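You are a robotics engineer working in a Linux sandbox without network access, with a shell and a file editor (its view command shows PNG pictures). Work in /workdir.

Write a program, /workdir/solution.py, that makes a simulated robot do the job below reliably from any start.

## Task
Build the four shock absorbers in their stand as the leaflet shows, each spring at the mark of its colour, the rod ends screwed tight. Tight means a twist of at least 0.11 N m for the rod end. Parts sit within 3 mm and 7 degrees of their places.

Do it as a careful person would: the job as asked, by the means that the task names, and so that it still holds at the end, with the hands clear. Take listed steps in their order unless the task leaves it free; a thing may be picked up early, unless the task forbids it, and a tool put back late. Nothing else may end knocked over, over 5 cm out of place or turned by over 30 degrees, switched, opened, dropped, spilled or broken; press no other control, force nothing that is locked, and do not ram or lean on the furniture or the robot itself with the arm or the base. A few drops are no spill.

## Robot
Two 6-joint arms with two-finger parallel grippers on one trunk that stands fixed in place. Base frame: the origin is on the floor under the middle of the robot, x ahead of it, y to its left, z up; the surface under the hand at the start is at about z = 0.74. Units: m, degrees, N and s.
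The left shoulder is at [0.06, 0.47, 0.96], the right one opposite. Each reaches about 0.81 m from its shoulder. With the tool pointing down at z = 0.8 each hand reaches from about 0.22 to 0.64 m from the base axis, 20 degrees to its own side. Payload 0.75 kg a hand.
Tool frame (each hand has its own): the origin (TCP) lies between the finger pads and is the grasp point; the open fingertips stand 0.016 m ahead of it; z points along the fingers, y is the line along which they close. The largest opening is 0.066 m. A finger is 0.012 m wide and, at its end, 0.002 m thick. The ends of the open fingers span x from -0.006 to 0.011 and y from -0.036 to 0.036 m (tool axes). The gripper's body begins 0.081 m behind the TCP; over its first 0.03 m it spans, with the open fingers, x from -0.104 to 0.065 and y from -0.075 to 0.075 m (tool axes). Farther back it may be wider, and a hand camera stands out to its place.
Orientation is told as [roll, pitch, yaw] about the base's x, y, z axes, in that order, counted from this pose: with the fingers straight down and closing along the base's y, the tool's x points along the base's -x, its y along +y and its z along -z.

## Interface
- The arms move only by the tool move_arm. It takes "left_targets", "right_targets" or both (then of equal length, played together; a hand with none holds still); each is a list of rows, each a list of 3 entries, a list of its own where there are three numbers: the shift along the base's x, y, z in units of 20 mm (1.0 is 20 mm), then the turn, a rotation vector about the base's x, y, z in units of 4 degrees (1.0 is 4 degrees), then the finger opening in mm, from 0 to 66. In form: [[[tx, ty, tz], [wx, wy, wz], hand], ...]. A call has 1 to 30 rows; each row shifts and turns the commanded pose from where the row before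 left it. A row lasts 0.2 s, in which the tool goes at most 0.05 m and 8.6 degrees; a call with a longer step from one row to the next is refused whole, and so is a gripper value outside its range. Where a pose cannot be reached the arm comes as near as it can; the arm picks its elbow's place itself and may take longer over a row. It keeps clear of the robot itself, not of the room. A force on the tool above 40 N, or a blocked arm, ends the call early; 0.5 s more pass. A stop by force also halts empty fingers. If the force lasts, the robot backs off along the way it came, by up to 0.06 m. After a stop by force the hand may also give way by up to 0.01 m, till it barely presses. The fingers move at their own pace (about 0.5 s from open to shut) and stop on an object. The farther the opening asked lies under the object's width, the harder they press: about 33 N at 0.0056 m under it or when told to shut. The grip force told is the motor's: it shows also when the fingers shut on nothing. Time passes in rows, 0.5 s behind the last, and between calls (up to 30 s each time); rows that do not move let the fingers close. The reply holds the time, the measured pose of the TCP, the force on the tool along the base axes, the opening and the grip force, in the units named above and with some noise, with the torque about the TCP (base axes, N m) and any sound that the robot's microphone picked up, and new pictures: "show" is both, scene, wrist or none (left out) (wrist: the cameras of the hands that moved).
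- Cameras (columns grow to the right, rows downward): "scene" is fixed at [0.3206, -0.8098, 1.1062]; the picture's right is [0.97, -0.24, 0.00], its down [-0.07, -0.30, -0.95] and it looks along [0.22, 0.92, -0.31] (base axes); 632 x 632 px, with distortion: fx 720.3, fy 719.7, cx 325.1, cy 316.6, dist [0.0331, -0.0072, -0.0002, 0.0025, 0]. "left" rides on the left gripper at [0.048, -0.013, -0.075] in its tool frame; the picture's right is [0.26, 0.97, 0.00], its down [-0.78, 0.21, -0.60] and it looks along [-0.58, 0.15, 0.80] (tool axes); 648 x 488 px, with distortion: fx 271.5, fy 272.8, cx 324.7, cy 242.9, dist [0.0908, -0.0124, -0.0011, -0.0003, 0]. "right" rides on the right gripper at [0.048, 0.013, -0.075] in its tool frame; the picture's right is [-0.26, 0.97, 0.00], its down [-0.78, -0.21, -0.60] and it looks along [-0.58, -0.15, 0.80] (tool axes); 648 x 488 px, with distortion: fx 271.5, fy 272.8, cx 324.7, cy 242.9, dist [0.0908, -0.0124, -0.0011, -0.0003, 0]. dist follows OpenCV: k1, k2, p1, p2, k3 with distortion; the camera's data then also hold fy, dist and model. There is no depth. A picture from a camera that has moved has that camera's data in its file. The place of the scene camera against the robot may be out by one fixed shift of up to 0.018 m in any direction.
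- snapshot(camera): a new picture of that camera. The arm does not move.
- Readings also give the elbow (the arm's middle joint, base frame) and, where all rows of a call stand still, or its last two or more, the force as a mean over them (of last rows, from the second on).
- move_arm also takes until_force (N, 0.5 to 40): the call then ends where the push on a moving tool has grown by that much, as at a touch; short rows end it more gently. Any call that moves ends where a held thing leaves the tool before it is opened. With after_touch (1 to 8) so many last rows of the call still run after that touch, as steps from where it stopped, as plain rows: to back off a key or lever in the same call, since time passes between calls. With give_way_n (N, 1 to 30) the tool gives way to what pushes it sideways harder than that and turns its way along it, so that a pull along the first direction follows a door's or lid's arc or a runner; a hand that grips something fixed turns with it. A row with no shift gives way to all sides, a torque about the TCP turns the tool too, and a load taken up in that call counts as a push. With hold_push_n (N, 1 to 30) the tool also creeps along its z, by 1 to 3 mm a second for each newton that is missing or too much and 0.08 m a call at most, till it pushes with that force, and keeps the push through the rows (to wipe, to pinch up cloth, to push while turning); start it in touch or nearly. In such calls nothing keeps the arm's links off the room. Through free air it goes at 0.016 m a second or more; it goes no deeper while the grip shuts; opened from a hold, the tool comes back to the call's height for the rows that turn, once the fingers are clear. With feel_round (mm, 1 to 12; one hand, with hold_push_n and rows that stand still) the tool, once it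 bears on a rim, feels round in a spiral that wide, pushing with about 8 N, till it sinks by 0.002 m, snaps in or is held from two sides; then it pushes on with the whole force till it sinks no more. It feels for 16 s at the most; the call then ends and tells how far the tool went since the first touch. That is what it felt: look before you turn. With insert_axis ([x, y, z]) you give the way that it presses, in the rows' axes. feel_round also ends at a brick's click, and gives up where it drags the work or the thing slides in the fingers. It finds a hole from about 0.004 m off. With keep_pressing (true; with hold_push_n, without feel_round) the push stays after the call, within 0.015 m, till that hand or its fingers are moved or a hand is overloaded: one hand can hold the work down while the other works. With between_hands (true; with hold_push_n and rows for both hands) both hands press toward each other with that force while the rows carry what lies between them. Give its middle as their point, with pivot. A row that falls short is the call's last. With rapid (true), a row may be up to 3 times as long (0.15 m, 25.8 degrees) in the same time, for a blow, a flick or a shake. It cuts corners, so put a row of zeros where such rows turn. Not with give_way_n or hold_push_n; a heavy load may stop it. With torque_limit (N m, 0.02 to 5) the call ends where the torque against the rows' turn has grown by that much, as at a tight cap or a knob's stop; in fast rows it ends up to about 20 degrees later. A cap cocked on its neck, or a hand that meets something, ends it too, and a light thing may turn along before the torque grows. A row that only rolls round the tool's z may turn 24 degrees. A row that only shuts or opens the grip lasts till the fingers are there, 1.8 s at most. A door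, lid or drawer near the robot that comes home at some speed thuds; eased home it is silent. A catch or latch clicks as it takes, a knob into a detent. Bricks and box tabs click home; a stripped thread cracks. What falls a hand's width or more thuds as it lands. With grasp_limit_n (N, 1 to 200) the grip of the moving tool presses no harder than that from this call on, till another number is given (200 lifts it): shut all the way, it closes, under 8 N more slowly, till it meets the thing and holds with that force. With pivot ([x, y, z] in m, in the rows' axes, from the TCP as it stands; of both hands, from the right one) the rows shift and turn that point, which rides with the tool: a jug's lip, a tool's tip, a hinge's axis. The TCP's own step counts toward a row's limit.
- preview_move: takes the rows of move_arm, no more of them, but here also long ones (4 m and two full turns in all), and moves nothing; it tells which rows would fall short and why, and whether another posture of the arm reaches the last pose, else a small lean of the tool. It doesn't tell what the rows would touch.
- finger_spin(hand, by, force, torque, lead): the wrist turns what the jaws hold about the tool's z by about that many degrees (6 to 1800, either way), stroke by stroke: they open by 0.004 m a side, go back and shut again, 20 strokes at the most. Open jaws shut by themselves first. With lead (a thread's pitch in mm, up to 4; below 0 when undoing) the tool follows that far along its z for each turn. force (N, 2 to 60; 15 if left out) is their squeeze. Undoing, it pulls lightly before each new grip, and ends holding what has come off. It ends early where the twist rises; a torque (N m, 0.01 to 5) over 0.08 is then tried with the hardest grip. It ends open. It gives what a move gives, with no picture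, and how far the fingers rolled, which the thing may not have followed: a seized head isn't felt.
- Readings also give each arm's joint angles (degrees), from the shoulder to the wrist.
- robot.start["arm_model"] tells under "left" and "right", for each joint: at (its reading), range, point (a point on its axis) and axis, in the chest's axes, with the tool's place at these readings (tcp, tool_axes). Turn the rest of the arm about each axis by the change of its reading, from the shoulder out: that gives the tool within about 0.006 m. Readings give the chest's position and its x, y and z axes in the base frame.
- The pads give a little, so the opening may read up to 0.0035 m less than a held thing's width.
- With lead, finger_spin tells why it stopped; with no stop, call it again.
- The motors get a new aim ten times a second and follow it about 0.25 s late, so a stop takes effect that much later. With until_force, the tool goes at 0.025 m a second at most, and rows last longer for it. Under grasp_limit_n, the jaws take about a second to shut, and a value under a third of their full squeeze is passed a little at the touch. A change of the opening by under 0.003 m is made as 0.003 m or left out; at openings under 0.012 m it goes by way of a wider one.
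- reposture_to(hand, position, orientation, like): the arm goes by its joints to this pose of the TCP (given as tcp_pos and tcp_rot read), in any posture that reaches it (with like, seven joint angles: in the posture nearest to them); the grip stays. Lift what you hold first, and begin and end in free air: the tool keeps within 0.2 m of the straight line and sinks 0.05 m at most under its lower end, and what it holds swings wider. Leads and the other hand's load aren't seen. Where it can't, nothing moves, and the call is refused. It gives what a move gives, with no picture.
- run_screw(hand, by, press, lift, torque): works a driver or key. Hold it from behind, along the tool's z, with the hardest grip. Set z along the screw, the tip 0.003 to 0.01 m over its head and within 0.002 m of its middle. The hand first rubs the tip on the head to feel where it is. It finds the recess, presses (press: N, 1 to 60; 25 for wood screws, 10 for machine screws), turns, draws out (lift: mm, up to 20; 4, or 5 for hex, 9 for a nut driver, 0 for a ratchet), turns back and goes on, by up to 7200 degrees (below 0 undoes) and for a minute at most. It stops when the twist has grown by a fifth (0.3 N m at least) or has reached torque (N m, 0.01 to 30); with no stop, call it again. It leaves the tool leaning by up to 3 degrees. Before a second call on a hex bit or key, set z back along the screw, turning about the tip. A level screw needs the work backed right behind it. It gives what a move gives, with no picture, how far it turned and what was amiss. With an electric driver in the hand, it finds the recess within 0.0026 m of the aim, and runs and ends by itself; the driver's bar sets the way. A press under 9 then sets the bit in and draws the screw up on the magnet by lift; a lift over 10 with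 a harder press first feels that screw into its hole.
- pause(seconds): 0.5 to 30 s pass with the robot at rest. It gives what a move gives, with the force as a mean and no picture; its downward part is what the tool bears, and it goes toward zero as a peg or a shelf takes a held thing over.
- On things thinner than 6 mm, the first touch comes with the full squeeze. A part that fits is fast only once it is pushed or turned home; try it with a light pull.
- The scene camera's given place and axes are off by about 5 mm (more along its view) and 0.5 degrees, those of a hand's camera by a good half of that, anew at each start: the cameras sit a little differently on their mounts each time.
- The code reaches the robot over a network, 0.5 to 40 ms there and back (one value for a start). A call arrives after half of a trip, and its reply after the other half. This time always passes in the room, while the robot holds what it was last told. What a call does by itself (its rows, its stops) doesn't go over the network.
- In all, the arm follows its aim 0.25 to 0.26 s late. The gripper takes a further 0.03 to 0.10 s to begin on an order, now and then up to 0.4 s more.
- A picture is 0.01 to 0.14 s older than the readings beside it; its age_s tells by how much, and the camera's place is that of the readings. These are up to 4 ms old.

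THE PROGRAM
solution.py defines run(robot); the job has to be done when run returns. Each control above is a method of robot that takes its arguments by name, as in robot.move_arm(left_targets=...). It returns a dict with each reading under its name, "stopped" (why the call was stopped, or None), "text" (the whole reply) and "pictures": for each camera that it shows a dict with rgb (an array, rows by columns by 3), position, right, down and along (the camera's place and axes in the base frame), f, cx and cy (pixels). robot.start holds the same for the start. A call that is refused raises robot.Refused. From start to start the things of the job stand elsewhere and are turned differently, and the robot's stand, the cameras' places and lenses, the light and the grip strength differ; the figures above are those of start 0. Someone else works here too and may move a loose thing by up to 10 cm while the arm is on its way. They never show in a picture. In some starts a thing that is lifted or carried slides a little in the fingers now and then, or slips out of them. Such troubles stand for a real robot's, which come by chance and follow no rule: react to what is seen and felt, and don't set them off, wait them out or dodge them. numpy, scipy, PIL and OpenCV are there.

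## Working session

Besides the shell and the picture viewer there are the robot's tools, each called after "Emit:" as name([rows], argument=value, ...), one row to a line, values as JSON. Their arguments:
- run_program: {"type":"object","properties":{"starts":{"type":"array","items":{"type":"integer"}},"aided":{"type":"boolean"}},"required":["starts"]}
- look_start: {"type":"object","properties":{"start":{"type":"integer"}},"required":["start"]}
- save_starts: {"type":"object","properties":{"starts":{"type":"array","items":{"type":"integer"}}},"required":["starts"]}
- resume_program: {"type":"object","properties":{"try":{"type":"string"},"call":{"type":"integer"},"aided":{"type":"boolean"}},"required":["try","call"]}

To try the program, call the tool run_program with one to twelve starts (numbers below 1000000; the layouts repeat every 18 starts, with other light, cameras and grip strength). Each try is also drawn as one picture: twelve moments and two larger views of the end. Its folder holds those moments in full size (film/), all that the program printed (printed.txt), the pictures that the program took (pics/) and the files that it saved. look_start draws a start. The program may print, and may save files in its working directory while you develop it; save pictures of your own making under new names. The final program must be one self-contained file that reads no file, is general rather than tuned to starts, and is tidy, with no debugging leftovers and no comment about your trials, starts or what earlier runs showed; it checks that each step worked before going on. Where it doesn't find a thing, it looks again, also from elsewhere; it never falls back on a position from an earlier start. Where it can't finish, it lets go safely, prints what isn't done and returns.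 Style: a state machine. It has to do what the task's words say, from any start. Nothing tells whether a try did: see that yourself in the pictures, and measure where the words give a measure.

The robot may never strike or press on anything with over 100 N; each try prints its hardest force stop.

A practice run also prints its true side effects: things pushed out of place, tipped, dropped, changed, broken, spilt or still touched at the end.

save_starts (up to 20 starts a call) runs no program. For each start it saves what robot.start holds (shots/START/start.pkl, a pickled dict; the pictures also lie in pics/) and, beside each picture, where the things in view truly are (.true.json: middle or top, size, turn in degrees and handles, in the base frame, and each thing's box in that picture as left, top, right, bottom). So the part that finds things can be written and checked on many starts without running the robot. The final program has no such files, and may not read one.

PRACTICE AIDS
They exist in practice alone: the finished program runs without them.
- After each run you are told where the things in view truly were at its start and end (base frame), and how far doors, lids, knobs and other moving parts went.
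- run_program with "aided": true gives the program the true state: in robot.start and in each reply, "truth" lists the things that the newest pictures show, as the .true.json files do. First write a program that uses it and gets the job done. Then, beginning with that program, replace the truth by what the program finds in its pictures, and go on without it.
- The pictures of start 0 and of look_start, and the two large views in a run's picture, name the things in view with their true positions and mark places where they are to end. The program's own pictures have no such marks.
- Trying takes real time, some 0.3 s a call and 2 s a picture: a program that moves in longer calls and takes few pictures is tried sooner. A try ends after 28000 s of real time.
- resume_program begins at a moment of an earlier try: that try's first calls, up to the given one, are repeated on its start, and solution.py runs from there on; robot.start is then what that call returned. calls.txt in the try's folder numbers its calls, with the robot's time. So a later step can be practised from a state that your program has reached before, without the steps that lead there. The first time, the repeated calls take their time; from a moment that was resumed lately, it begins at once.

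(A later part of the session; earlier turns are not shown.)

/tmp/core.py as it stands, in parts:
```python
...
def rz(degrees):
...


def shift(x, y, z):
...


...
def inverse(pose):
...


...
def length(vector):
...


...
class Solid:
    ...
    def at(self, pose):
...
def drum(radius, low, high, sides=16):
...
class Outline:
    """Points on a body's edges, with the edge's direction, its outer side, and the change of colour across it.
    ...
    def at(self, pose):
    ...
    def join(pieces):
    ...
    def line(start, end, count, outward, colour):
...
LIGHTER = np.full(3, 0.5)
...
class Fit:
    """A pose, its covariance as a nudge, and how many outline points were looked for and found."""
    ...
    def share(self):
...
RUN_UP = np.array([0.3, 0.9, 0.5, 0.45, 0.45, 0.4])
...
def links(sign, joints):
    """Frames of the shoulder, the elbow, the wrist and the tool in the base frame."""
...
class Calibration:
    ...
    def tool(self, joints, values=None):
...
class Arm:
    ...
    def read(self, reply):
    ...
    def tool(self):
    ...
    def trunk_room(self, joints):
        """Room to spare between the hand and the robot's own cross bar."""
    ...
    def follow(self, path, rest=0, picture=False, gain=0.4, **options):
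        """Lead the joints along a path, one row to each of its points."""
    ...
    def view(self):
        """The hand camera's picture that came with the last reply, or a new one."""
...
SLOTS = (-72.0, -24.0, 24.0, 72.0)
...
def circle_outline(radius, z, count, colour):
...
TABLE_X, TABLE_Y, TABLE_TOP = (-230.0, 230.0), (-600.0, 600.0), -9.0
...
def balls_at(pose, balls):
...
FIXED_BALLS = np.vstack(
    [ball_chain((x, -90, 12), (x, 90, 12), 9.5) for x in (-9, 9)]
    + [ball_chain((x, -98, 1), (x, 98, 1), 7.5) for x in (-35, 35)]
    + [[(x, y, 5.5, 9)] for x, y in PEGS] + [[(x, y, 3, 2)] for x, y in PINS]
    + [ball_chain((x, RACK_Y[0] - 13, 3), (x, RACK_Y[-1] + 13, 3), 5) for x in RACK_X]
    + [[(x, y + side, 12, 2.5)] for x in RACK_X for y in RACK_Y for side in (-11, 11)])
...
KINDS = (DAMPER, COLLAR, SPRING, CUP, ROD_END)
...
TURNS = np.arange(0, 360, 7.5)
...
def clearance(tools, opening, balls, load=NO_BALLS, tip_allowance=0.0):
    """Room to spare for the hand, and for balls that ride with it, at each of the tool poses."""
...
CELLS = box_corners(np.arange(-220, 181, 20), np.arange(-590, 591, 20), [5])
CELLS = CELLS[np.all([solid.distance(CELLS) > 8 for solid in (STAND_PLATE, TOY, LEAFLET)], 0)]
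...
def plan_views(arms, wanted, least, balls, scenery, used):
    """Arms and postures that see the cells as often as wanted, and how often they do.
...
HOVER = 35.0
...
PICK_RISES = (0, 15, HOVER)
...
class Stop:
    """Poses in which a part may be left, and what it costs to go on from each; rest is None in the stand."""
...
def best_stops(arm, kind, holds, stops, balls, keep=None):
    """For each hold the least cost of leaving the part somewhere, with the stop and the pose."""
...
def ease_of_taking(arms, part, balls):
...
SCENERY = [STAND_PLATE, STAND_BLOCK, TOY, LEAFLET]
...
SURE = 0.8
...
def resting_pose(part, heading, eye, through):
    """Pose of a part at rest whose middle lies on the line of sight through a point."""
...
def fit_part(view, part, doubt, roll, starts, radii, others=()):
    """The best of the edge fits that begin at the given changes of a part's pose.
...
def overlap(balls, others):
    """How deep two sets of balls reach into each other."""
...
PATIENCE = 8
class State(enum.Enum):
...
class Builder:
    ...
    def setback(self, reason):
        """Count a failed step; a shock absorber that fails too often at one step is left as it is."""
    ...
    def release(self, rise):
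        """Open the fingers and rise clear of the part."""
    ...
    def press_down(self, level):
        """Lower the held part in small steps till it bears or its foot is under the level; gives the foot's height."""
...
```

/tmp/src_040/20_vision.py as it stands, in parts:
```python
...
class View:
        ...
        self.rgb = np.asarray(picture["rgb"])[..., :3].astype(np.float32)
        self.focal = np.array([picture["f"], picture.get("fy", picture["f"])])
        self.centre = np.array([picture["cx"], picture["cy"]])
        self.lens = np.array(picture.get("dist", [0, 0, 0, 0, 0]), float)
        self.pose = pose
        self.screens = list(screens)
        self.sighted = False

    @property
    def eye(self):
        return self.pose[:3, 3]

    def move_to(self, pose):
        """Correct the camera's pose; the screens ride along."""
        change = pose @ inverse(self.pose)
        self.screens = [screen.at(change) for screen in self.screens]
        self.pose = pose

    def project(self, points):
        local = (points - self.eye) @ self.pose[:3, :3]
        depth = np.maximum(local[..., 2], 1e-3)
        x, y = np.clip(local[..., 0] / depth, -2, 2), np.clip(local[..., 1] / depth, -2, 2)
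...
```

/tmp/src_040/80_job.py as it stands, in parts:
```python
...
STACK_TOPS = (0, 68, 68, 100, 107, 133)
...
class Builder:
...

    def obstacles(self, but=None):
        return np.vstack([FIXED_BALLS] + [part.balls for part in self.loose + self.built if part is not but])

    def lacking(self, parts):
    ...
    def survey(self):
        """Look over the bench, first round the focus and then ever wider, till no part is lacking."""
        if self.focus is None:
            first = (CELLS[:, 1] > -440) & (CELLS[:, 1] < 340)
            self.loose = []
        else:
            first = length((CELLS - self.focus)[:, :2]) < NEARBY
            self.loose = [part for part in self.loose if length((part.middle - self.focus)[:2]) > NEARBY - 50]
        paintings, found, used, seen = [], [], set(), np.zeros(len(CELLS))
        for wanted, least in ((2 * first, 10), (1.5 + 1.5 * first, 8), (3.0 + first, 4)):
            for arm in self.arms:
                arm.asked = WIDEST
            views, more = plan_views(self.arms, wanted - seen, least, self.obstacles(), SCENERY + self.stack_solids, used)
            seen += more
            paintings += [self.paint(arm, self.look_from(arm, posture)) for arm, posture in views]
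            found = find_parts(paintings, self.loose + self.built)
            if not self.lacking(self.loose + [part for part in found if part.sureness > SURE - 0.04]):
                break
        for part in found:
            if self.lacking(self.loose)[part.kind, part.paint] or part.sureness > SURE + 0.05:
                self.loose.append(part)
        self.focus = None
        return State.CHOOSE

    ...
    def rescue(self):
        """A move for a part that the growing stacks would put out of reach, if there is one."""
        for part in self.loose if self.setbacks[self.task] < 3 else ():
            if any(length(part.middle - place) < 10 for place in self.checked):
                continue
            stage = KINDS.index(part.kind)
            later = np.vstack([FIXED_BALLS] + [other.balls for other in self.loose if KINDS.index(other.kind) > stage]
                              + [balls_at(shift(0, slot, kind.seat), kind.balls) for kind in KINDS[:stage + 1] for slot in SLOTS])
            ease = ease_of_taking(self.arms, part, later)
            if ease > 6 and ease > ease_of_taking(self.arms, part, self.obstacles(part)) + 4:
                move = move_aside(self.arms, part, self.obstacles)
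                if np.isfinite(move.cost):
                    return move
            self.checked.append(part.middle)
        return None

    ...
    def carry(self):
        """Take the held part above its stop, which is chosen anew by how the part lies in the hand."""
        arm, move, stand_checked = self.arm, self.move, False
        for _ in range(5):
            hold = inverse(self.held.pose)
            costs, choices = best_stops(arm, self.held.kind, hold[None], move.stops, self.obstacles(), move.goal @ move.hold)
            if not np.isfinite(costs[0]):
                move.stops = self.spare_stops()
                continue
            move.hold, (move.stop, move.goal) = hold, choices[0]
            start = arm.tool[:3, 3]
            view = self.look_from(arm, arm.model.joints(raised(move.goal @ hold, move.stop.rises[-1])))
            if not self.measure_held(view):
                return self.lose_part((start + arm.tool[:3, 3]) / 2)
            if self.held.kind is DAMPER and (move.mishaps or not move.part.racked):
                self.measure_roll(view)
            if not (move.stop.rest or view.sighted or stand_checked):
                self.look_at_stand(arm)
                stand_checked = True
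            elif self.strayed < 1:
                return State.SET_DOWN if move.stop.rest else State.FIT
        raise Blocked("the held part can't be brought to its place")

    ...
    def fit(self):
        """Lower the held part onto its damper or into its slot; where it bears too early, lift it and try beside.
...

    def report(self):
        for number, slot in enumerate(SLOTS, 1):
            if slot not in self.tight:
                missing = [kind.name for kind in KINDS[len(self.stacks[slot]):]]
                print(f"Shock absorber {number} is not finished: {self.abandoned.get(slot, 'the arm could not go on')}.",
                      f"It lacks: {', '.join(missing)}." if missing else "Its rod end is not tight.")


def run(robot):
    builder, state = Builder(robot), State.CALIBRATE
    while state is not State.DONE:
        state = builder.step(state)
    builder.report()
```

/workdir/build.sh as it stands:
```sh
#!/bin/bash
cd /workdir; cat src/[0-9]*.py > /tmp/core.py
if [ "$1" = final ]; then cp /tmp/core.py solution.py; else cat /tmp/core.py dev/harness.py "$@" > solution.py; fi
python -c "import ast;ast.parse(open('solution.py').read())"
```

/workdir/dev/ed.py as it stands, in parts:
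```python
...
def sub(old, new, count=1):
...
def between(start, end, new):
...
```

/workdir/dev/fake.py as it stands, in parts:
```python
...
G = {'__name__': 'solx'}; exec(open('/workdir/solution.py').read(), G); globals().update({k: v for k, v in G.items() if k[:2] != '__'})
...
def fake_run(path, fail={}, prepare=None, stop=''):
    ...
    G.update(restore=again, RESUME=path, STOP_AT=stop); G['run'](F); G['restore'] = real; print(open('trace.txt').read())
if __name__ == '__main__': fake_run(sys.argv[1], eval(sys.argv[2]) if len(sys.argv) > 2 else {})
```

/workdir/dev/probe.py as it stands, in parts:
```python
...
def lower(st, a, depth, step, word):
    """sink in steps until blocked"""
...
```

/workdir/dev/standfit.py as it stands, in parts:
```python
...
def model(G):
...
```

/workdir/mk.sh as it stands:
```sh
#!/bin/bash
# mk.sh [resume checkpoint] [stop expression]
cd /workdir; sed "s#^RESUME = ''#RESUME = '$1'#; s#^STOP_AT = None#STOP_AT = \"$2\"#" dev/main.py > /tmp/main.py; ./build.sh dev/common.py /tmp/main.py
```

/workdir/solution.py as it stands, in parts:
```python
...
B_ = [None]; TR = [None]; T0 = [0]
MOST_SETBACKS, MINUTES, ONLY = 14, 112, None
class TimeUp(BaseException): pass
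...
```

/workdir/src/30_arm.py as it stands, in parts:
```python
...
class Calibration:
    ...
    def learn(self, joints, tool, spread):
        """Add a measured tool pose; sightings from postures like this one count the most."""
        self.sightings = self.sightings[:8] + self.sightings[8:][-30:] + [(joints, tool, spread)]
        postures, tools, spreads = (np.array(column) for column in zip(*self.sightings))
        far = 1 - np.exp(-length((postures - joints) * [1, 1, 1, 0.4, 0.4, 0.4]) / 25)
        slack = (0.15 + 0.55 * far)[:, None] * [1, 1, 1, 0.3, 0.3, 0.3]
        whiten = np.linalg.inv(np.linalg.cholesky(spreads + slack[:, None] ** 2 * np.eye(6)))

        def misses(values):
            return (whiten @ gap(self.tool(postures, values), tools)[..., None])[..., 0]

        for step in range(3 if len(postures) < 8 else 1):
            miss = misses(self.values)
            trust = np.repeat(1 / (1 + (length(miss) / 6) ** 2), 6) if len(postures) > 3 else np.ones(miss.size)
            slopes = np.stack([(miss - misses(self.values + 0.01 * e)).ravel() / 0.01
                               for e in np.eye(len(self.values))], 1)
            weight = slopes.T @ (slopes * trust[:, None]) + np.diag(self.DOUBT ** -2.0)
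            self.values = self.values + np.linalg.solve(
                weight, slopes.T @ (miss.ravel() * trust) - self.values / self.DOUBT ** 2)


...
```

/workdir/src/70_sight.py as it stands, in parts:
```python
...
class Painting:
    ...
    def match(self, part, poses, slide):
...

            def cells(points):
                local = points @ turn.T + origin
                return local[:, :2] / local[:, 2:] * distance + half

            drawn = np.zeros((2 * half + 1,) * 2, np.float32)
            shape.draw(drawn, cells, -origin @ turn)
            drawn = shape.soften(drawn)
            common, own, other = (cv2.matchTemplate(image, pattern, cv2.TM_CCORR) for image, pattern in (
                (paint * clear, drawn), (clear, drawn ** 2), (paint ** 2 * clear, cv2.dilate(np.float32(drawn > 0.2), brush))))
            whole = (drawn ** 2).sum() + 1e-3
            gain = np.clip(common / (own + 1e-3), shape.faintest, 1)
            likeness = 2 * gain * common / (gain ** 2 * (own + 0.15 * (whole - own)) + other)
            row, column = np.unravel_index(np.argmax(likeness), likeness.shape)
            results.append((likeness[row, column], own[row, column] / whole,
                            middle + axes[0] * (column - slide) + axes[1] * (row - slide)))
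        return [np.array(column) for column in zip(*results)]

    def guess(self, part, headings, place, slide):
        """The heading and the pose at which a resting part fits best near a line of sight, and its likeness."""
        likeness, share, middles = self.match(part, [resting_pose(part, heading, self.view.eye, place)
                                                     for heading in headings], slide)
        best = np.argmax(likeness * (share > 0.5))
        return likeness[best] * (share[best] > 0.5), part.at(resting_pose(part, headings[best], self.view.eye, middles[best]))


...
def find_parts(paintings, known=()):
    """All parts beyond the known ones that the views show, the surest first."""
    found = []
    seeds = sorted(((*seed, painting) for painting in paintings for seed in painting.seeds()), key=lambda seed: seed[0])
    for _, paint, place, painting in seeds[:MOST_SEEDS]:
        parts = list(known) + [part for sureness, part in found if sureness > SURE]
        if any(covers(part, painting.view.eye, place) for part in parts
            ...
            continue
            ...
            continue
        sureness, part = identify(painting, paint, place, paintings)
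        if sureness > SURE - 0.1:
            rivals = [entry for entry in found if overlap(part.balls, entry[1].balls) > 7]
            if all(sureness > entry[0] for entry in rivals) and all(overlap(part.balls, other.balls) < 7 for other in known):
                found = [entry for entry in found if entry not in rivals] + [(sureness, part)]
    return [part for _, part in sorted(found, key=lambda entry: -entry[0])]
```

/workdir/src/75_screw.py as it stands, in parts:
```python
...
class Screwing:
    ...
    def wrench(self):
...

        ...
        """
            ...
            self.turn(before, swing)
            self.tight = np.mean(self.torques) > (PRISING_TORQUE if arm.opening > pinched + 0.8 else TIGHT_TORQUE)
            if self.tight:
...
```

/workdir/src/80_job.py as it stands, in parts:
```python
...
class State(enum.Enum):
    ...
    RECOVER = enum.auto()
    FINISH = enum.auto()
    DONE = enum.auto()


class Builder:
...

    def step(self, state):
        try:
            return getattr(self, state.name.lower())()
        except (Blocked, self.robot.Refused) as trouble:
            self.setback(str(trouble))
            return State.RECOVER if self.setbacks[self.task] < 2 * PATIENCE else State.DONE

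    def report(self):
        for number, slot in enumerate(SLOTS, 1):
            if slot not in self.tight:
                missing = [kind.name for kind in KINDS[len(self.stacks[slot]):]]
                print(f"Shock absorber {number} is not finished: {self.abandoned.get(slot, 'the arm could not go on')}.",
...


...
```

```bash
cd /workdir && export OMP_NUM_THREADS=1 OPENBLAS_NUM_THREADS=1 && python - <<'E'
exec(open('/workdir/dev/ed.py').read())
sub('''    FINISH = enum.auto()
''','''    FINISH = enum.auto()
    LET_GO = enum.auto()
''')
sub('''    def step(self, state):
        try:
            return getattr(self, state.name.lower())()
        except (Blocked, self.robot.Refused) as trouble:
            self.setback(str(trouble))
            return State.RECOVER if self.setbacks[self.task] < 2 * PATIENCE else State.DONE
''','''    def let_go(self):
        """The arm can't go on: lower what it holds till that bears, open the fingers and rise."""
        if self.held:
            with contextlib.suppress(Blocked, self.robot.Refused):
                self.press_down(TABLE_TOP)
            with contextlib.suppress(Blocked, self.robot.Refused):
                self.release(HOVER)
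        return State.DONE

    def step(self, state):
        try:
            return getattr(self, state.name.lower())()
        except (Blocked, self.robot.Refused) as trouble:
            self.setback(str(trouble))
            return State.RECOVER if self.setbacks[self.task] < 2 * PATIENCE else State.LET_GO
''')
sub('''            if slot not in self.tight:
                missing''','''            if slot in self.tight:
                work = self.screwings[slot]
                print(f"Shock absorber {number} is built: {work.turned / 360:.1f} turns, {work.torque:.2f} N m at the wrist.")
            else:
                missing''')
sub('''    @property
    def free(self):''','''    @property
    def torque(self):
        return np.mean(self.torques)

    @property
    def free(self):''')
sub('self.tight = np.mean(self.torques) > (','self.tight = self.torque > (')
E
cat src/20_vision.py src/45_shapes.py
```

```text
# ---------------------------------------------------------------- pictures

def sample(image, pixels):
    """Interpolated values of an image at an array of (column, row) places."""
    flat = pixels.reshape(-1, 2).astype(np.float32)
    padded = np.resize(flat, (len(flat) // 1024 + 1, 1024, 2))
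    values = cv2.remap(image, padded, None, cv2.INTER_LINEAR, borderMode=cv2.BORDER_REPLICATE)
    return values.reshape((-1,) + image.shape[2:])[:len(flat)].reshape(pixels.shape[:-1] + image.shape[2:])


class View:
    """A picture, the pose of its camera, and the bodies known to be in the way."""

    def __init__(self, picture, pose, screens=()):
        self.rgb = np.asarray(picture["rgb"])[..., :3].astype(np.float32)
        self.focal = np.array([picture["f"], picture.get("fy", picture["f"])])
        self.centre = np.array([picture["cx"], picture["cy"]])
        self.lens = np.array(picture.get("dist", [0, 0, 0, 0, 0]), float)
        self.pose = pose
        self.screens = list(screens)
        self.sighted = False

    @property
    def eye(self):
        return self.pose[:3, 3]

    def move_to(self, pose):
        """Correct the camera's pose; the screens ride along."""
        change = pose @ inverse(self.pose)
        self.screens = [screen.at(change) for screen in self.screens]
        self.pose = pose

    def project(self, points):
        local = (points - self.eye) @ self.pose[:3, :3]
        depth = np.maximum(local[..., 2], 1e-3)
        x, y = np.clip(local[..., 0] / depth, -2, 2), np.clip(local[..., 1] / depth, -2, 2)
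        k1, k2, p1, p2, k3 = self.lens
        r2 = np.minimum(x * x + y * y, 3.0)
        scale = 1 + r2 * (k1 + r2 * (k2 + r2 * k3))
        u = x * scale + 2 * p1 * x * y + p2 * (r2 + 2 * x * x)
        v = y * scale + 2 * p2 * x * y + p1 * (r2 + 2 * y * y)
        return np.stack([u, v], -1) * self.focal + self.centre

    def rays(self, pixels):
        matrix = np.array([[self.focal[0], 0, self.centre[0]], [0, self.focal[1], self.centre[1]], [0, 0, 1]])
        flat = cv2.undistortPointsIter(np.array(pixels, float).reshape(-1, 1, 2), matrix, self.lens, None, None,
                                       (cv2.TERM_CRITERIA_COUNT, 20, 0)).reshape(-1, 2)
        return np.c_[flat, np.ones(len(flat))] @ self.pose[:3, :3].T

    def on_level(self, pixels, z):
        rays = self.rays(pixels)
        return self.eye + rays * (z - self.eye[2]) / np.minimum(rays[:, 2:], -1e-3)

    def shows(self, points, others=(), margin=1.0):
        """Which points lie in the picture with nothing known in front of them."""
        pixels = self.project(points)
        seen = ((pixels > 3) & (pixels < np.array(self.rgb.shape[1::-1]) - 4)).all(-1)
        for solid, room in [(solid, 0.7) for solid in self.screens] + [(solid, margin) for solid in others]:
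            seen[seen] = ~solid.hides(self.eye, points[seen], room)
        return seen


class Outline:
    """Points on a body's edges, with the edge's direction, its outer side, and the change of colour across it.

    The colour is a weighting of red, green and blue that rises outward; all zeros stands for any change.
    """

    def __init__(self, points, along, outward, colour):
        self.points, self.along, self.outward, self.colour = (
            np.array(np.broadcast_to(np.asarray(a, float), np.shape(points))) for a in (points, along, outward, colour))

    def __getitem__(self, keep):
        return Outline(self.points[keep], self.along[keep], self.outward[keep], self.colour[keep])

    def __len__(self):
        return len(self.points)

    def at(self, pose):
        turn = pose[:3, :3].T
        return Outline(carry(pose, self.points), self.along @ turn, self.outward @ turn, self.colour)

    @staticmethod
    def join(pieces):
        return Outline(*(np.vstack([getattr(piece, field) for piece in pieces])
                         for field in ("points", "along", "outward", "colour")))

    @staticmethod
    def line(start, end, count, outward, colour):
        start, end = np.array(start, float), np.array(end, float)
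        return Outline(np.linspace(start, end, count + 2)[1:-1], unit(end - start), outward, colour)

    @staticmethod
    def rectangle(xs, ys, z, counts, colour):
        return Outline.join(
            [Outline.line((x, ys[0], z), (x, ys[1], z), counts[0], (side, 0, 0), colour) for x, side in zip(xs, (-1, 1))]
            + [Outline.line((xs[0], y, z), (xs[1], y, z), counts[1], (0, side, 0), colour) for y, side in zip(ys, (-1, 1))])

    def traced(self, view):
        """Pixels, and unit vectors along and across the edge in the picture."""
        pixels = view.project(self.points)
        along = unit(view.project(self.points + 0.1 * self.along) - pixels)
        across = along[:, ::-1] * [1, -1]
        side = ((view.project(self.points + 0.1 * self.outward) - pixels) * across).sum(1)
        return pixels, along, across * np.where(side < 0, -1, 1)[:, None]


ANY = np.zeros(3)
LIGHTER = np.full(3, 0.5)
DARKER = -LIGHTER
EDGE_STEP = 0.5


def edge_profiles(view, outline, radius):
    """Strength of the expected edge at offsets across each outline point."""
    pixels, along, across = outline.traced(view)
    offsets = np.arange(-radius - 1.5, radius + 1.51, EDGE_STEP)
    places = pixels[:, None] + across[:, None] * offsets[:, None]
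    profile = sum(sample(view.rgb, places + k * along[:, None]) for k in (-1, 0, 1)) / 3
    change = profile[:, 2:] - profile[:, :-2]
    signed = (change * outline.colour[:, None]).sum(2)
    strength = np.where(outline.colour.any(1)[:, None], signed, length(change))
    return pixels, across, offsets[1:-1], strength


def find_edges(view, outline, radius, weakest=4.0):
    """The edge nearest each outline point: where it is, the way across it, and whether there is one."""
    pixels, across, offsets, strength = edge_profiles(view, outline, radius)
    before, here, after = strength[:, :-2], strength[:, 1:-1], strength[:, 2:]
    peaks = np.where((here >= before) & (here >= after) & (here > weakest), np.sqrt(abs(here)), 0)
    rows = np.arange(len(pixels))
    best = np.argmax(peaks * np.exp(-0.5 * (offsets[1:-1] / radius) ** 2), 1)
    a, b, c = before[rows, best], here[rows, best], after[rows, best]
    offset = offsets[1:-1][best] + EDGE_STEP * np.clip((a - c) / (2 * (a - 2 * b + c) - 1e-9), -1, 1)
    return pixels + across * offset[:, None], across, peaks[rows, best] > 0


def edge_slopes(view, points, across, pivot):
    """Pixels across the edge for each mm and degree by which the body is nudged."""
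    pixels = view.project(points)
    slope = np.stack([((view.project(points + 0.01 * e) - pixels) * across).sum(1) / 0.01 for e in np.eye(3)], 1)
    return np.hstack([slope, np.radians(np.cross(points - pivot, slope))])


class Fit:
    """A pose, its covariance as a nudge, and how many outline points were looked for and found."""

    def __init__(self, pose, spread, sought=0, found=0):
        self.pose, self.sought, self.found = pose, sought, found
        self.spread = np.diag(np.square(spread)) if np.ndim(spread) == 1 else spread

    @property
    def share(self):
        return self.found / max(self.sought, 1)

    def merit(self):
        return self.found * self.share


EDGE_NOISE = 0.7
TURN_DAMPING = np.diag([0, 0, 0, 0.06, 0.06, 0.06, 0])


def fit_outline(view, outline_at, guess, radii, weakest=4.0, swell=0.01):
    """Pull a pose onto the picture's edges, in ever narrower searches; outline_at gives the visible outline.

    Blur may move all edges outward or inward alike, by about swell pixels.
    """
    prior = np.diag(np.full(7, swell ** -2.0))
    prior[:6, :6] = np.linalg.inv(guess.spread)
    pose, growth, weight, miss, outline = guess.pose, 0.0, prior, np.zeros(0), ()
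    for radius in radii:
        outline = outline_at(pose)
        if len(outline) < 6:
            return Fit(guess.pose, guess.spread)
        targets, across, present = find_edges(view, outline, radius, weakest)
        own = carry(inverse(pose), outline.points[present])
        targets, across = targets[present], across[present]
        for scale in (radius / 2, radius / 3, radius / 4, radius / 4):
            points = carry(pose, own)
            miss = ((targets - view.project(points)) * across).sum(1) - growth
            slopes = np.c_[edge_slopes(view, points, across, pose[:3, 3]), np.ones(len(points))]
            trust = 1 / (1 + (miss / scale) ** 2) / max(EDGE_NOISE, scale) ** 2
            weight = prior + slopes.T @ (slopes * trust[:, None])
            pull = slopes.T @ (miss * trust) + prior @ np.r_[gap(pose, guess.pose), -growth]
            step = np.linalg.solve(weight + TURN_DAMPING, pull)
            pose, growth = nudged(pose, step[:6]), growth + step[6]
    close = max(0.8, 0.45 * view.focal[0] / length(pose[:3, 3] - view.eye))
    return Fit(pose, np.linalg.inv(weight)[:6, :6], len(outline), int((abs(miss) < close).sum()))


# ---------------------------------------------------------------- shapes of parts

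EDGE_COLOURS = {"dark": LIGHTER, "blue": (0.8, 0, -0.5), "red": (-0.6, 1, 0), "yellow": (-0.35, -0.35, 1.1)}


def fill(canvas, corners, tone):
    cv2.fillConvexPoly(canvas, cv2.convexHull(np.int32(corners * 16)), tone, cv2.LINE_8, 4)


def circle_outline(radius, z, count, colour):
    points = ring_points(radius, z, count)
    radial = ring_points(1, 0, count)
    return Outline(points, np.cross(UP, radial), radial, colour)


class Round:
    """A round piece along the z axis of its own pose: painted or bare steel, bored, or with a brass ring."""

    def __init__(self, radius, low, high, pose=np.eye(4), bore=0.0, ring=0.0, painted=True, open_face=None):
        self.radius, self.ends, self.pose, self.bore, self.ring = radius, (low, high), pose, bore, ring
        self.painted, self.open_face, self.backward = painted, open_face, inverse(pose)
        self.middle = carry(pose, (0, 0, (low + high) / 2))
        self.rims = carry(pose, np.vstack([ring_points(r, z, 20) for r in (radius, bore or ring) for z in self.ends]))

    def draw(self, canvas, cells, eye):
        rims = cells(self.rims).astype(np.float32).reshape(4, -1, 2)
        layer = np.zeros(canvas.shape, np.uint8)
        fill(layer, rims[:2].reshape(-1, 2), 1)
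        if self.bore:
            area, hole = cv2.intersectConvexConvex(cv2.convexHull(rims[2]), cv2.convexHull(rims[3]))
            if area > 4:
                fill(layer, hole[:, 0] * 0.9 + hole[:, 0].mean(0) * 0.1, 0)
        canvas[layer > 0] = self.painted
        if self.ring:
            fill(canvas, rims[2 + int(carry(self.backward, eye)[2] > 0)], 0)

    def blocks(self, eye, points):
        """Which lines of sight meet the piece, before the points or behind them."""
        origin = carry(self.backward, eye)
        ways = carry(self.backward, points) - origin
        span = np.sort((np.array(self.ends)[:, None] - origin[2]) / (ways[:, 2] + 1e-9), 0)
        nearest = np.clip(-(ways[:, :2] @ origin[:2]) / (ways[:, :2] ** 2).sum(1), *span)
        radii = length(origin[:2] + np.vstack([span, nearest])[..., None] * ways[:, :2])
        return (radii[2] < self.radius) & (radii.max(0) >= self.bore)

    def edges(self, eye, colour):
        """Edges that may lie on the silhouette, and edges on the face that is toward the eye."""
        eye = carry(self.backward, eye)
        colour = colour if self.painted else ANY
        count = int(self.radius * 4) + 8
        rims = [circle_outline(self.radius, z, count, colour) for z in self.ends]
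        outer = rims + [circle_outline(self.bore, z, int(self.bore * 3) + 4, colour) for z in self.ends if self.bore > 3]
        if length(eye[:2]) > self.radius + 1:
            spread = np.degrees(np.arccos(self.radius / length(eye[:2])))
            for side in (-spread, spread):
                foot = carry(rz(side), unit(eye * [1, 1, 0])) * self.radius
                outer.append(Outline.line(foot + UP * self.ends[0], foot + UP * self.ends[1],
                                          int((self.ends[1] - self.ends[0]) / 1.6), unit(foot), colour))
        inner, near = [], int(eye[2] > np.mean(self.ends))
        if abs(unit(eye - UP * self.ends[near])[2]) > 0.3:
            if self.ring:
                inner.append(circle_outline(self.ring, self.ends[near], 16, (-1, -0.5, 0)))
            if self.open_face == near:
                crease = circle_outline(self.radius, self.ends[near], count, (0, 0, -1))
                inner += [crease[(unit(eye - crease.points) * crease.outward).sum(1) > 0.2],
                          circle_outline(self.bore, self.ends[near], 16, (0, 0, 1))]
        return Outline.join(outer).at(self.pose), [outline.at(self.pose) for outline in inner]


class Body:
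    """A shape made of round pieces."""
    faintest = 0.8

    def __init__(self, *pieces):
        self.pieces = pieces
        painted = np.vstack([piece.rims for piece in pieces if piece.painted])
        self.middle = (painted.min(0) + painted.max(0)) / 2
        self.reach = length(painted - self.middle).max()

    def draw(self, canvas, cells, eye):
        for piece in sorted(self.pieces, key=lambda piece: -length(piece.middle - eye)):
            piece.draw(canvas, cells, eye)

    @staticmethod
    def soften(image):
        return cv2.GaussianBlur(image, (0, 0), 0.8)

    def outline(self, eye, colour):
        outer, inner = zip(*(piece.edges(eye, colour) for piece in self.pieces))
        outer = Outline.join(outer)
        across = unit(np.cross(outer.along, outer.points - eye))
        free = [~np.any([piece.blocks(eye, outer.points + side * across) for piece in self.pieces], 0)
                for side in (0.15, -0.15)]
        outer.outward = across * np.where(free[0], 1, -1)[:, None]
        return Outline.join([outer[free[0] != free[1]]] + sum(inner, []))


class Coil:
    """A helix whose end turns are wound close."""
    faintest = 0.4

    def __init__(self, radius, height, wire, turns, closed):
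        angle = np.linspace(0, turns, 60 * turns + 1)
        z = wire / 2 + np.interp(angle, [0, closed, turns - closed, turns],
                                 [0, closed * wire, height - wire - closed * wire, height - wire])
        self.line = np.c_[radius * np.cos(2 * np.pi * angle), radius * np.sin(2 * np.pi * angle), z]
        self.wire, self.middle = wire, np.array([0, 0, height / 2])
        self.reach = length(self.line - self.middle).max()

    def draw(self, canvas, cells, eye):
        cv2.polylines(canvas, [np.int32(cells(self.line[::3]) * 16)], False, 1.0, 1, cv2.LINE_8, 4)

    @staticmethod
    def soften(image):
        return np.minimum(2.5 * cv2.GaussianBlur(image, (0, 0), 2.0), 1)

    def outline(self, eye, colour):
        """The edges of the wire that have no other turn right beside them."""
        points, along = self.line[::2], unit(np.gradient(self.line, axis=0))[::2]
        across = unit(np.cross(along, points - eye))
        both = Outline.join([Outline(points + side * across * self.wire / 2, along, side * across, colour)
                             for side in (1, -1)])
        wire = self.line - eye
        ways = unit(both.points + 0.7 * both.outward - eye)
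        return both[((wire ** 2).sum(1) - (ways @ wire.T) ** 2).min(1) > (self.wire / 2 + 0.45) ** 2]
```

```bash
cd /workdir && export OMP_NUM_THREADS=1 OPENBLAS_NUM_THREADS=1 && ./build.sh final && cat > dev/unused.py <<'E'
import ast,collections,re
src=open('/workdir/solution.py').read(); T=ast.parse(src)
defs=[]
for n in ast.walk(T):
    if isinstance(n,(ast.FunctionDef,ast.ClassDef)): defs.append((n.name,n.lineno))
for n in T.body:
    if isinstance(n,ast.Assign):
        for t in ast.walk(n.targets[0]):
            if isinstance(t,ast.Name): defs.append((t.id,n.lineno))
    if isinstance(n,(ast.Import,ast.ImportFrom)):
        for a in n.names: defs.append((a.asname or a.name,n.lineno))
loads=collections.Counter()
for n in ast.walk(T):
    if isinstance(n,ast.Name) and isinstance(n.ctx,ast.Load): loads[n.id]+=1
    if isinstance(n,ast.Attribute) and isinstance(n.ctx,ast.Load): loads[n.attr]+=1
print('unused defs',[d for d in defs if not loads[d[0]] and not d[0].startswith('__')])
print('unused attrs',{n.attr for n in ast.walk(T) if isinstance(n,ast.Attribute) and isinstance(n.ctx,ast.Store) and not loads[n.attr]})
for f in ast.walk(T):
    if isinstance(f,ast.FunctionDef):
        L={n.id for n in ast.walk(f) if isinstance(n,ast.Name) and isinstance(n.ctx,ast.Load)}
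        S={n.id for n in ast.walk(f) if isinstance(n,ast.Name) and isinstance(n.ctx,ast.Store)}|{a.arg for a in f.args.args}
        u=S-L-{'_','self'}
        if u: print(f.name,f.lineno,u)
print('long',[(i+1,len(l)) for i,l in enumerate(src.split('\n')) if len(l)>126])
E
python dev/unused.py; ./mk.sh; cat > /tmp/f3.py <<'E'
exec(open('/workdir/dev/fake.py').read().replace("if __name__ == '__main__'","if 0"))
G['MOST_SETBACKS']=99
import collections
class Always(dict):
    def get(s,n): return 'blocked' if 1<=n<=int(sys.argv[2]) else None
fake_run(sys.argv[1],Always(),stop='')
E
grep -n "^CARRY" runs/040_start360/trace.txt | head -3; timeout 200 python /tmp/f3.py runs/040_start360/ck/$(printf %04d $(grep "^CARRY" runs/040_start360/trace.txt | head -1 | cut -d' ' -f2 | tr -d n)).pkl 16 | cut -c1-200 | tail -12
```

```text
unused defs [('run', 2420), ('calibrate', 2093), ('survey', 2120), ('choose', 2144), ('approach', 2197), ('pick', 2226), ('set_down', 2265), ('put_back', 2280), ('inspect', 2316), ('screw', 2336), ('tighten', 2348), ('recover', 2358), ('finish', 2388), ('let_go', 2393)]
unused attrs set()
learn 470 {'step'}
draw 903 {'eye'}
long [(631, 127), (1175, 127), (1494, 127), (1720, 127), (2176, 130)]
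21:CARRY n42 t128
34:CARRY n64 t172
47:CARRY n89 t218
RECOVER n21 t22
  SETBACK blocked
RECOVER n23 t23
  SETBACK blocked
RECOVER n25 t25
  SETBACK blocked
RECOVER n27 t26
  SETBACK blocked
RECOVER n29 t28
  SETBACK blocked
LET_GO n31 t29
```

```bash
cd /workdir && export OMP_NUM_THREADS=1 OPENBLAS_NUM_THREADS=1 && timeout 200 python /tmp/f3.py runs/040_start360/ck/0042.pkl 16 | cut -c1-200 | head -8; ./build.sh final; awk 'length>124{print FILENAME": "FNR": "$0}' src/*.py
```

```text
t29 cpu0 [0, 0, 0, 0] tight 0 CARRY:blocked; RECOVER:blocked; RECOVER:blocked; RECOVER:blocked; RECOVER:blocked; RECOVER:blocked; RECOVER:blocked; RECOVER:blocked; RECOVER:blocked; RECOVER:blocked; RE
CARRY n0 t0
  SETBACK blocked
RECOVER n1 t5
  SETBACK blocked
RECOVER n3 t8
  SETBACK blocked
RECOVER n5 t10
src/30_arm.py: 292:             self.follow([joints - way * RUN_UP * share for share in (1, 1, 0.4, 0.1, 0)], rest=1, gain=0.7 if attempt else 0.9)
src/60_plan.py: 77:         room = np.minimum(clearance(arm.model.tool(path), max(arm.opening, arm.asked), balls, load), arm.trunk_room(path) + 12)
src/70_sight.py: 89:                 (paint * clear, drawn), (clear, drawn ** 2), (paint ** 2 * clear, cv2.dilate(np.float32(drawn > 0.2), brush))))
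src/70_sight.py: 103:         return likeness[best] * (share[best] > 0.5), part.at(resting_pose(part, headings[best], self.view.eye, middles[best]))
src/70_sight.py: 132:     return mean[best], headings[best], [nearest[index] for index in np.argsort(-weight[:, best]) if share[index, best] > 0.6]
src/70_sight.py: 315:             sureness = (likeness + min(sum(fit.found for fit in fits) / (0.85 * sum(fit.sought for fit in fits) + 5), 1.1)) / 2
src/70_sight.py: 338:             if all(sureness > entry[0] for entry in rivals) and all(overlap(part.balls, other.balls) < 7 for other in known):
src/80_job.py: 285:                               + [balls_at(shift(0, slot, kind.seat), kind.balls) for kind in KINDS[:stage + 1] for slot in SLOTS])
src/80_job.py: 356:             costs, choices = best_stops(arm, self.held.kind, hold[None], move.stops, self.obstacles(), move.goal @ move.hold)
src/80_job.py: 522:                 print(f"Shock absorber {number} is built: {work.turned / 360:.1f} turns, {work.torque:.2f} N m at the wrist.")
```

```bash
cd /workdir && awk 'length>120{print FILENAME":"FNR":"$0}' src/*.py
```

```text
src/20_vision.py:96:            [Outline.line((x, ys[0], z), (x, ys[1], z), counts[0], (side, 0, 0), colour) for x, side in zip(xs, (-1, 1))]
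src/20_vision.py:97:            + [Outline.line((xs[0], y, z), (xs[1], y, z), counts[1], (0, side, 0), colour) for y, side in zip(ys, (-1, 1))])
src/30_arm.py:45:        Outline.line((9.5, 0.58, FINGER_TIP), (15.4, 15.1, -15), 18, (1, 0.5, 1), LIGHTER)]).at(shift(0, opening / 2, 0))
src/30_arm.py:292:            self.follow([joints - way * RUN_UP * share for share in (1, 1, 0.4, 0.1, 0)], rest=1, gain=0.7 if attempt else 0.9)
src/45_shapes.py:52:        outer = rims + [circle_outline(self.bore, z, int(self.bore * 3) + 4, colour) for z in self.ends if self.bore > 3]
src/60_plan.py:77:        room = np.minimum(clearance(arm.model.tool(path), max(arm.opening, arm.asked), balls, load), arm.trunk_room(path) + 12)
src/60_plan.py:78:        ramps = [min(end, 10) - 1.5 + np.cumsum(np.r_[0, length(np.diff(links(arm.sign, way)[3][:, :3, 3], axis=0))]) / 6
src/65_moves.py:40:        """Cost of reaching each pose with each hold; where the fingers touch the board first, the part falls a little."""
src/65_moves.py:57:    return [Stop(shift(*spot) @ rz(TURNS[::2]) @ rest.pose, PICK_RISES, rest, onward) for rest in rests for spot in spots]
src/70_sight.py:89:                (paint * clear, drawn), (clear, drawn ** 2), (paint ** 2 * clear, cv2.dilate(np.float32(drawn > 0.2), brush))))
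src/70_sight.py:103:        return likeness[best] * (share[best] > 0.5), part.at(resting_pose(part, headings[best], self.view.eye, middles[best]))
src/70_sight.py:132:    return mean[best], headings[best], [nearest[index] for index in np.argsort(-weight[:, best]) if share[index, best] > 0.6]
src/70_sight.py:229:    """Measure a part's pose in the tool frame, and whether it has slid or swung away from the anchors, its poses so far."""
src/70_sight.py:236:        return max((fit_part(own, part.at(pose), doubt, roll, starts, (9, 6, 4, 2.5, 2)) for pose in poses), key=Fit.merit)
src/70_sight.py:315:            sureness = (likeness + min(sum(fit.found for fit in fits) / (0.85 * sum(fit.sought for fit in fits) + 5), 1.1)) / 2
src/70_sight.py:338:            if all(sureness > entry[0] for entry in rivals) and all(overlap(part.balls, other.balls) < 7 for other in known):
src/80_job.py:75:        return [drum(13, 0, STACK_TOPS[len(stack)]).at(shift(0, slot, 0)) for slot, stack in self.stacks.items() if stack]
src/80_job.py:241:            views, more = plan_views(self.arms, wanted - seen, least, self.obstacles(), SCENERY + self.stack_solids, used)
src/80_job.py:285:                              + [balls_at(shift(0, slot, kind.seat), kind.balls) for kind in KINDS[:stage + 1] for slot in SLOTS])
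src/80_job.py:298:                rest = np.vstack([FIXED_BALLS] + [one.balls for one in self.loose + self.built if one not in (part, other)])
src/80_job.py:356:            costs, choices = best_stops(arm, self.held.kind, hold[None], move.stops, self.obstacles(), move.goal @ move.hold)
src/80_job.py:392:        then, now = ((balls @ [0, 0, 1, -1]).min() for balls in (move.part.balls, balls_at(move.grasp, self.held.balls)))
src/80_job.py:522:                print(f"Shock absorber {number} is built: {work.turned / 360:.1f} turns, {work.torque:.2f} N m at the wrist.")
src/80_job.py:525:                print(f"Shock absorber {number} is not finished: {self.abandoned.get(slot, 'the arm could not go on')}.",
```

```bash
cd /workdir && export OMP_NUM_THREADS=1 OPENBLAS_NUM_THREADS=1 && cp -r src /tmp/src_pre_wrap && python - <<'E'
exec(open('/workdir/dev/ed.py').read())
sub('''        return Outline.join(
            [Outline.line((x, ys[0], z), (x, ys[1], z), counts[0], (side, 0, 0), colour) for x, side in zip(xs, (-1, 1))]
            + [Outline.line((xs[0], y, z), (xs[1], y, z), counts[1], (0, side, 0), colour) for y, side in zip(ys, (-1, 1))])
''','''        return Outline.join([Outline.line((x, ys[0], z), (x, ys[1], z), counts[0], (side, 0, 0), colour)
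                             for x, side in zip(xs, (-1, 1))]
                            + [Outline.line((xs[0], y, z), (xs[1], y, z), counts[1], (0, side, 0), colour)
                               for y, side in zip(ys, (-1, 1))])
''')
sub('''(1, 0.5, 1), LIGHTER)]).at(shift(0, opening / 2, 0))
''','''(1, 0.5, 1), LIGHTER),
    ]).at(shift(0, opening / 2, 0))
''')
sub('''            self.follow([joints - way * RUN_UP * share for share in (1, 1, 0.4, 0.1, 0)], rest=1, gain=0.7 if attempt else 0.9)
''','''            run_up = [joints - way * RUN_UP * share for share in (1, 1, 0.4, 0.1, 0)]
            self.follow(run_up, rest=1, gain=0.7 if attempt else 0.9)
''')
sub('''        outer = rims + [circle_outline(self.bore, z, int(self.bore * 3) + 4, colour) for z in self.ends if self.bore > 3]
''','''        outer = rims + [circle_outline(self.bore, z, int(self.bore * 3) + 4, colour)
                        for z in self.ends if self.bore > 3]
''')
sub('''        room = np.minimum(clearance(arm.model.tool(path), max(arm.opening, arm.asked), balls, load), arm.trunk_room(path) + 12)
        ramps = [min(end, 10) - 1.5 + np.cumsum(np.r_[0, length(np.diff(links(arm.sign, way)[3][:, :3, 3], axis=0))]) / 6
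                 for end, way in ((room[0], path), (room[-1], path[::-1]))]
        spare = (room - np.minimum(np.minimum(ramps[0], ramps[1][::-1]), 16)).min()
''','''        room = np.minimum(clearance(arm.model.tool(path), max(arm.opening, arm.asked), balls, load),
                          arm.trunk_room(path) + 12)
        gone = np.cumsum(np.r_[0, length(np.diff(links(arm.sign, path)[3][:, :3, 3], axis=0))])
        wanted = np.minimum(min(room[0], 10) + gone / 6, min(room[-1], 10) + (gone[-1] - gone) / 6) - 1.5
        spare = (room - np.minimum(wanted, 16)).min()
''')
sub('''"""Cost of reaching each pose with each hold; where the fingers touch the board first, the part falls a little."""''',
    '''"""Cost of reaching each pose with each hold; a part falls a little where the fingers come down first."""''')
sub('''    return [Stop(shift(*spot) @ rz(TURNS[::2]) @ rest.pose, PICK_RISES, rest, onward) for rest in rests for spot in spots]
''','''    return [Stop(shift(*spot) @ rz(TURNS[::2]) @ rest.pose, PICK_RISES, rest, onward)
            for rest in rests for spot in spots]
''')
sub('''            common, own, other = (cv2.matchTemplate(image, pattern, cv2.TM_CCORR) for image, pattern in (
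                (paint * clear, drawn), (clear, drawn ** 2), (paint ** 2 * clear, cv2.dilate(np.float32(drawn > 0.2), brush))))
''','''            haloed = cv2.dilate(np.float32(drawn > 0.2), brush)
            common, own, other = (cv2.matchTemplate(image, pattern, cv2.TM_CCORR) for image, pattern in (
                (paint * clear, drawn), (clear, drawn ** 2), (paint ** 2 * clear, haloed)))
''')
sub('''        best = np.argmax(likeness * (share > 0.5))
        return likeness[best] * (share[best] > 0.5), part.at(resting_pose(part, headings[best], self.view.eye, middles[best]))
''','''        likeness = likeness * (share > 0.5)
        best = np.argmax(likeness)
        return likeness[best], part.at(resting_pose(part, headings[best], self.view.eye, middles[best]))
''')
sub('''    return mean[best], headings[best], [nearest[index] for index in np.argsort(-weight[:, best]) if share[index, best] > 0.6]
''','''    clearest = [nearest[index] for index in np.argsort(-weight[:, best]) if share[index, best] > 0.6]
    return mean[best], headings[best], clearest
''')
sub('''"""Measure a part's pose in the tool frame, and whether it has slid or swung away from the anchors, its poses so far."""''',
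    '''"""Measure a part's pose in the tool frame, and whether it has left the anchors, which are its poses so far."""''')
sub('''        return max((fit_part(own, part.at(pose), doubt, roll, starts, (9, 6, 4, 2.5, 2)) for pose in poses), key=Fit.merit)
''','''        fits = [fit_part(own, part.at(pose), doubt, roll, starts, (9, 6, 4, 2.5, 2)) for pose in poses]
        return max(fits, key=Fit.merit)
''')
sub('''            sureness = (likeness + min(sum(fit.found for fit in fits) / (0.85 * sum(fit.sought for fit in fits) + 5), 1.1)) / 2
''','''            edges = sum(fit.found for fit in fits) / (0.85 * sum(fit.sought for fit in fits) + 5)
            sureness = (likeness + min(edges, 1.1)) / 2
''')
sub('''        if sureness > SURE - 0.1:
            rivals = [entry for entry in found if overlap(part.balls, entry[1].balls) > 7]
            if all(sureness > entry[0] for entry in rivals) and all(overlap(part.balls, other.balls) < 7 for other in known):
''','''        if sureness > SURE - 0.1 and all(overlap(part.balls, other.balls) < 7 for other in known):
            rivals = [entry for entry in found if overlap(part.balls, entry[1].balls) > 7]
            if all(sureness > entry[0] for entry in rivals):
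''')
sub('''        return [drum(13, 0, STACK_TOPS[len(stack)]).at(shift(0, slot, 0)) for slot, stack in self.stacks.items() if stack]
''','''        return [drum(13, 0, STACK_TOPS[len(stack)]).at(shift(0, slot, 0))
                for slot, stack in self.stacks.items() if stack]
''')
sub('''            views, more = plan_views(self.arms, wanted - seen, least, self.obstacles(), SCENERY + self.stack_solids, used)
''','''            views, more = plan_views(self.arms, wanted - seen, least, self.obstacles(), scenery, used)
''')
sub('''        paintings, found, used, seen = [], [], set(), np.zeros(len(CELLS))
''','''        paintings, found, used, seen = [], [], set(), np.zeros(len(CELLS))
        scenery = SCENERY + self.stack_solids
''')
sub('''            later = np.vstack([FIXED_BALLS] + [other.balls for other in self.loose if KINDS.index(other.kind) > stage]
                              + [balls_at(shift(0, slot, kind.seat), kind.balls) for kind in KINDS[:stage + 1] for slot in SLOTS])
            ease = ease_of_taking(self.arms, part, later)
''','''            stacked = [balls_at(shift(0, slot, kind.seat), kind.balls) for kind in KINDS[:stage + 1] for slot in SLOTS]
            left = [other.balls for other in self.loose if KINDS.index(other.kind) > stage]
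            ease = ease_of_taking(self.arms, part, np.vstack([FIXED_BALLS] + left + stacked))
''')
sub('''                rest = np.vstack([FIXED_BALLS] + [one.balls for one in self.loose + self.built if one not in (part, other)])
                if ease_of_taking(self.arms, part, rest) < ease_of_taking(self.arms, part, self.obstacles(part)) - 1:
''','''                eased = ease_of_taking(self.arms, part, self.obstacles(part, other))
                if eased < ease_of_taking(self.arms, part, self.obstacles(part)) - 1:
''')
sub('''    def obstacles(self, but=None):
        return np.vstack([FIXED_BALLS] + [part.balls for part in self.loose + self.built if part is not but])
''','''    def obstacles(self, *but):
        return np.vstack([FIXED_BALLS] + [part.balls for part in self.loose + self.built if part not in but])
''')
sub('''            hold = inverse(self.held.pose)
            costs, choices = best_stops(arm, self.held.kind, hold[None], move.stops, self.obstacles(), move.goal @ move.hold)
''','''            hold, planned = inverse(self.held.pose), move.goal @ move.hold
            costs, choices = best_stops(arm, self.held.kind, hold[None], move.stops, self.obstacles(), planned)
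''')
sub('''        then, now = ((balls @ [0, 0, 1, -1]).min() for balls in (move.part.balls, balls_at(move.grasp, self.held.balls)))
''','''        then = (move.part.balls @ [0, 0, 1, -1]).min()
        now = (balls_at(move.grasp, self.held.balls) @ [0, 0, 1, -1]).min()
''')
between('    def report(self):','\n\ndef run(robot):\n    builder','''    def outcome(self, slot):
        if slot in self.tight:
            work = self.screwings[slot]
            return f"built, and tight after {work.turned / 360:.1f} turns with {work.torque:.2f} N m at the wrist"
        missing = ", ".join(kind.name for kind in KINDS[len(self.stacks[slot]):])
        flaw = f"it lacks its {missing}" if missing else "its rod end is not tight"
        return f"NOT finished, {flaw}: {self.abandoned.get(slot, 'the arm could not go on')}"
''')
sub('''    builder.report()
''','''    for number, slot in enumerate(SLOTS, 1):
        print(f"Shock absorber {number}: {builder.outcome(slot)}.")
''')
sub('for step in range(3 if len(postures) < 8 else 1)','for _ in range(3 if len(postures) < 8 else 1)')
E
cat dev/ed.py; tail -42 src/80_job.py; awk 'length>120{print FILENAME":"FNR":"$0}' src/*.py; ./build.sh final; python dev/unused.py
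```

```text
import glob
def sub(old, new, count=1):
    hits = [p for p in sorted(glob.glob('/workdir/src/*.py')) + ['/workdir/dev/main.py'] if old in open(p).read()]
    assert len(hits) == 1, (len(hits), old)
    s = open(hits[0]).read(); assert count == 0 or s.count(old) == count, (s.count(old), old)
    open(hits[0], 'w').write(s.replace(old, new))
def between(start, end, new):
    hits = [p for p in sorted(glob.glob('/workdir/src/*.py')) + ['/workdir/dev/main.py'] if start in open(p).read()]
    assert len(hits) == 1, (len(hits), start)
    s = open(hits[0]).read(); i = s.index(start); j = s.index(end, i) if end else len(s)
    open(hits[0], 'w').write(s[:i] + new + s[j:])
        self.move.mishaps += 1
        self.look_at_stand(arm)
        if self.move.mishaps > 1 or self.slot in self.abandoned:
            self.move.stops = self.spare_stops()
        return State.CARRY if self.move.mishaps < 4 else State.PUT_BACK

    def finish(self):
        for arm in self.arms:
            self.travel(arm, PARKED)
        return State.DONE

    def let_go(self):
        """The arm can't go on: lower what it holds till that bears, open the fingers and rise."""
        if self.held:
            with contextlib.suppress(Blocked, self.robot.Refused):
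                self.press_down(TABLE_TOP)
            with contextlib.suppress(Blocked, self.robot.Refused):
                self.release(HOVER)
        return State.DONE

    def step(self, state):
        try:
            return getattr(self, state.name.lower())()
        except (Blocked, self.robot.Refused) as trouble:
            self.setback(str(trouble))
            return State.RECOVER if self.setbacks[self.task] < 2 * PATIENCE else State.LET_GO

    def outcome(self, slot):
        if slot in self.tight:
            work = self.screwings[slot]
            return f"built, and tight after {work.turned / 360:.1f} turns with {work.torque:.2f} N m at the wrist"
        missing = ", ".join(kind.name for kind in KINDS[len(self.stacks[slot]):])
        flaw = f"it lacks its {missing}" if missing else "its rod end is not tight"
        return f"NOT finished, {flaw}: {self.abandoned.get(slot, 'the arm could not go on')}"


def run(robot):
    builder, state = Builder(robot), State.CALIBRATE
    while state is not State.DONE:
        state = builder.step(state)
    for number, slot in enumerate(SLOTS, 1):
        print(f"Shock absorber {number}: {builder.outcome(slot)}.")
unused defs [('run', 2432), ('calibrate', 2105), ('survey', 2132), ('choose', 2157), ('approach', 2210), ('pick', 2239), ('set_down', 2278), ('put_back', 2293), ('inspect', 2330), ('screw', 2350), ('tighten', 2362), ('recover', 2372), ('finish', 2402), ('let_go', 2407)]
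unused attrs set()
draw 907 {'eye'}
long []
```

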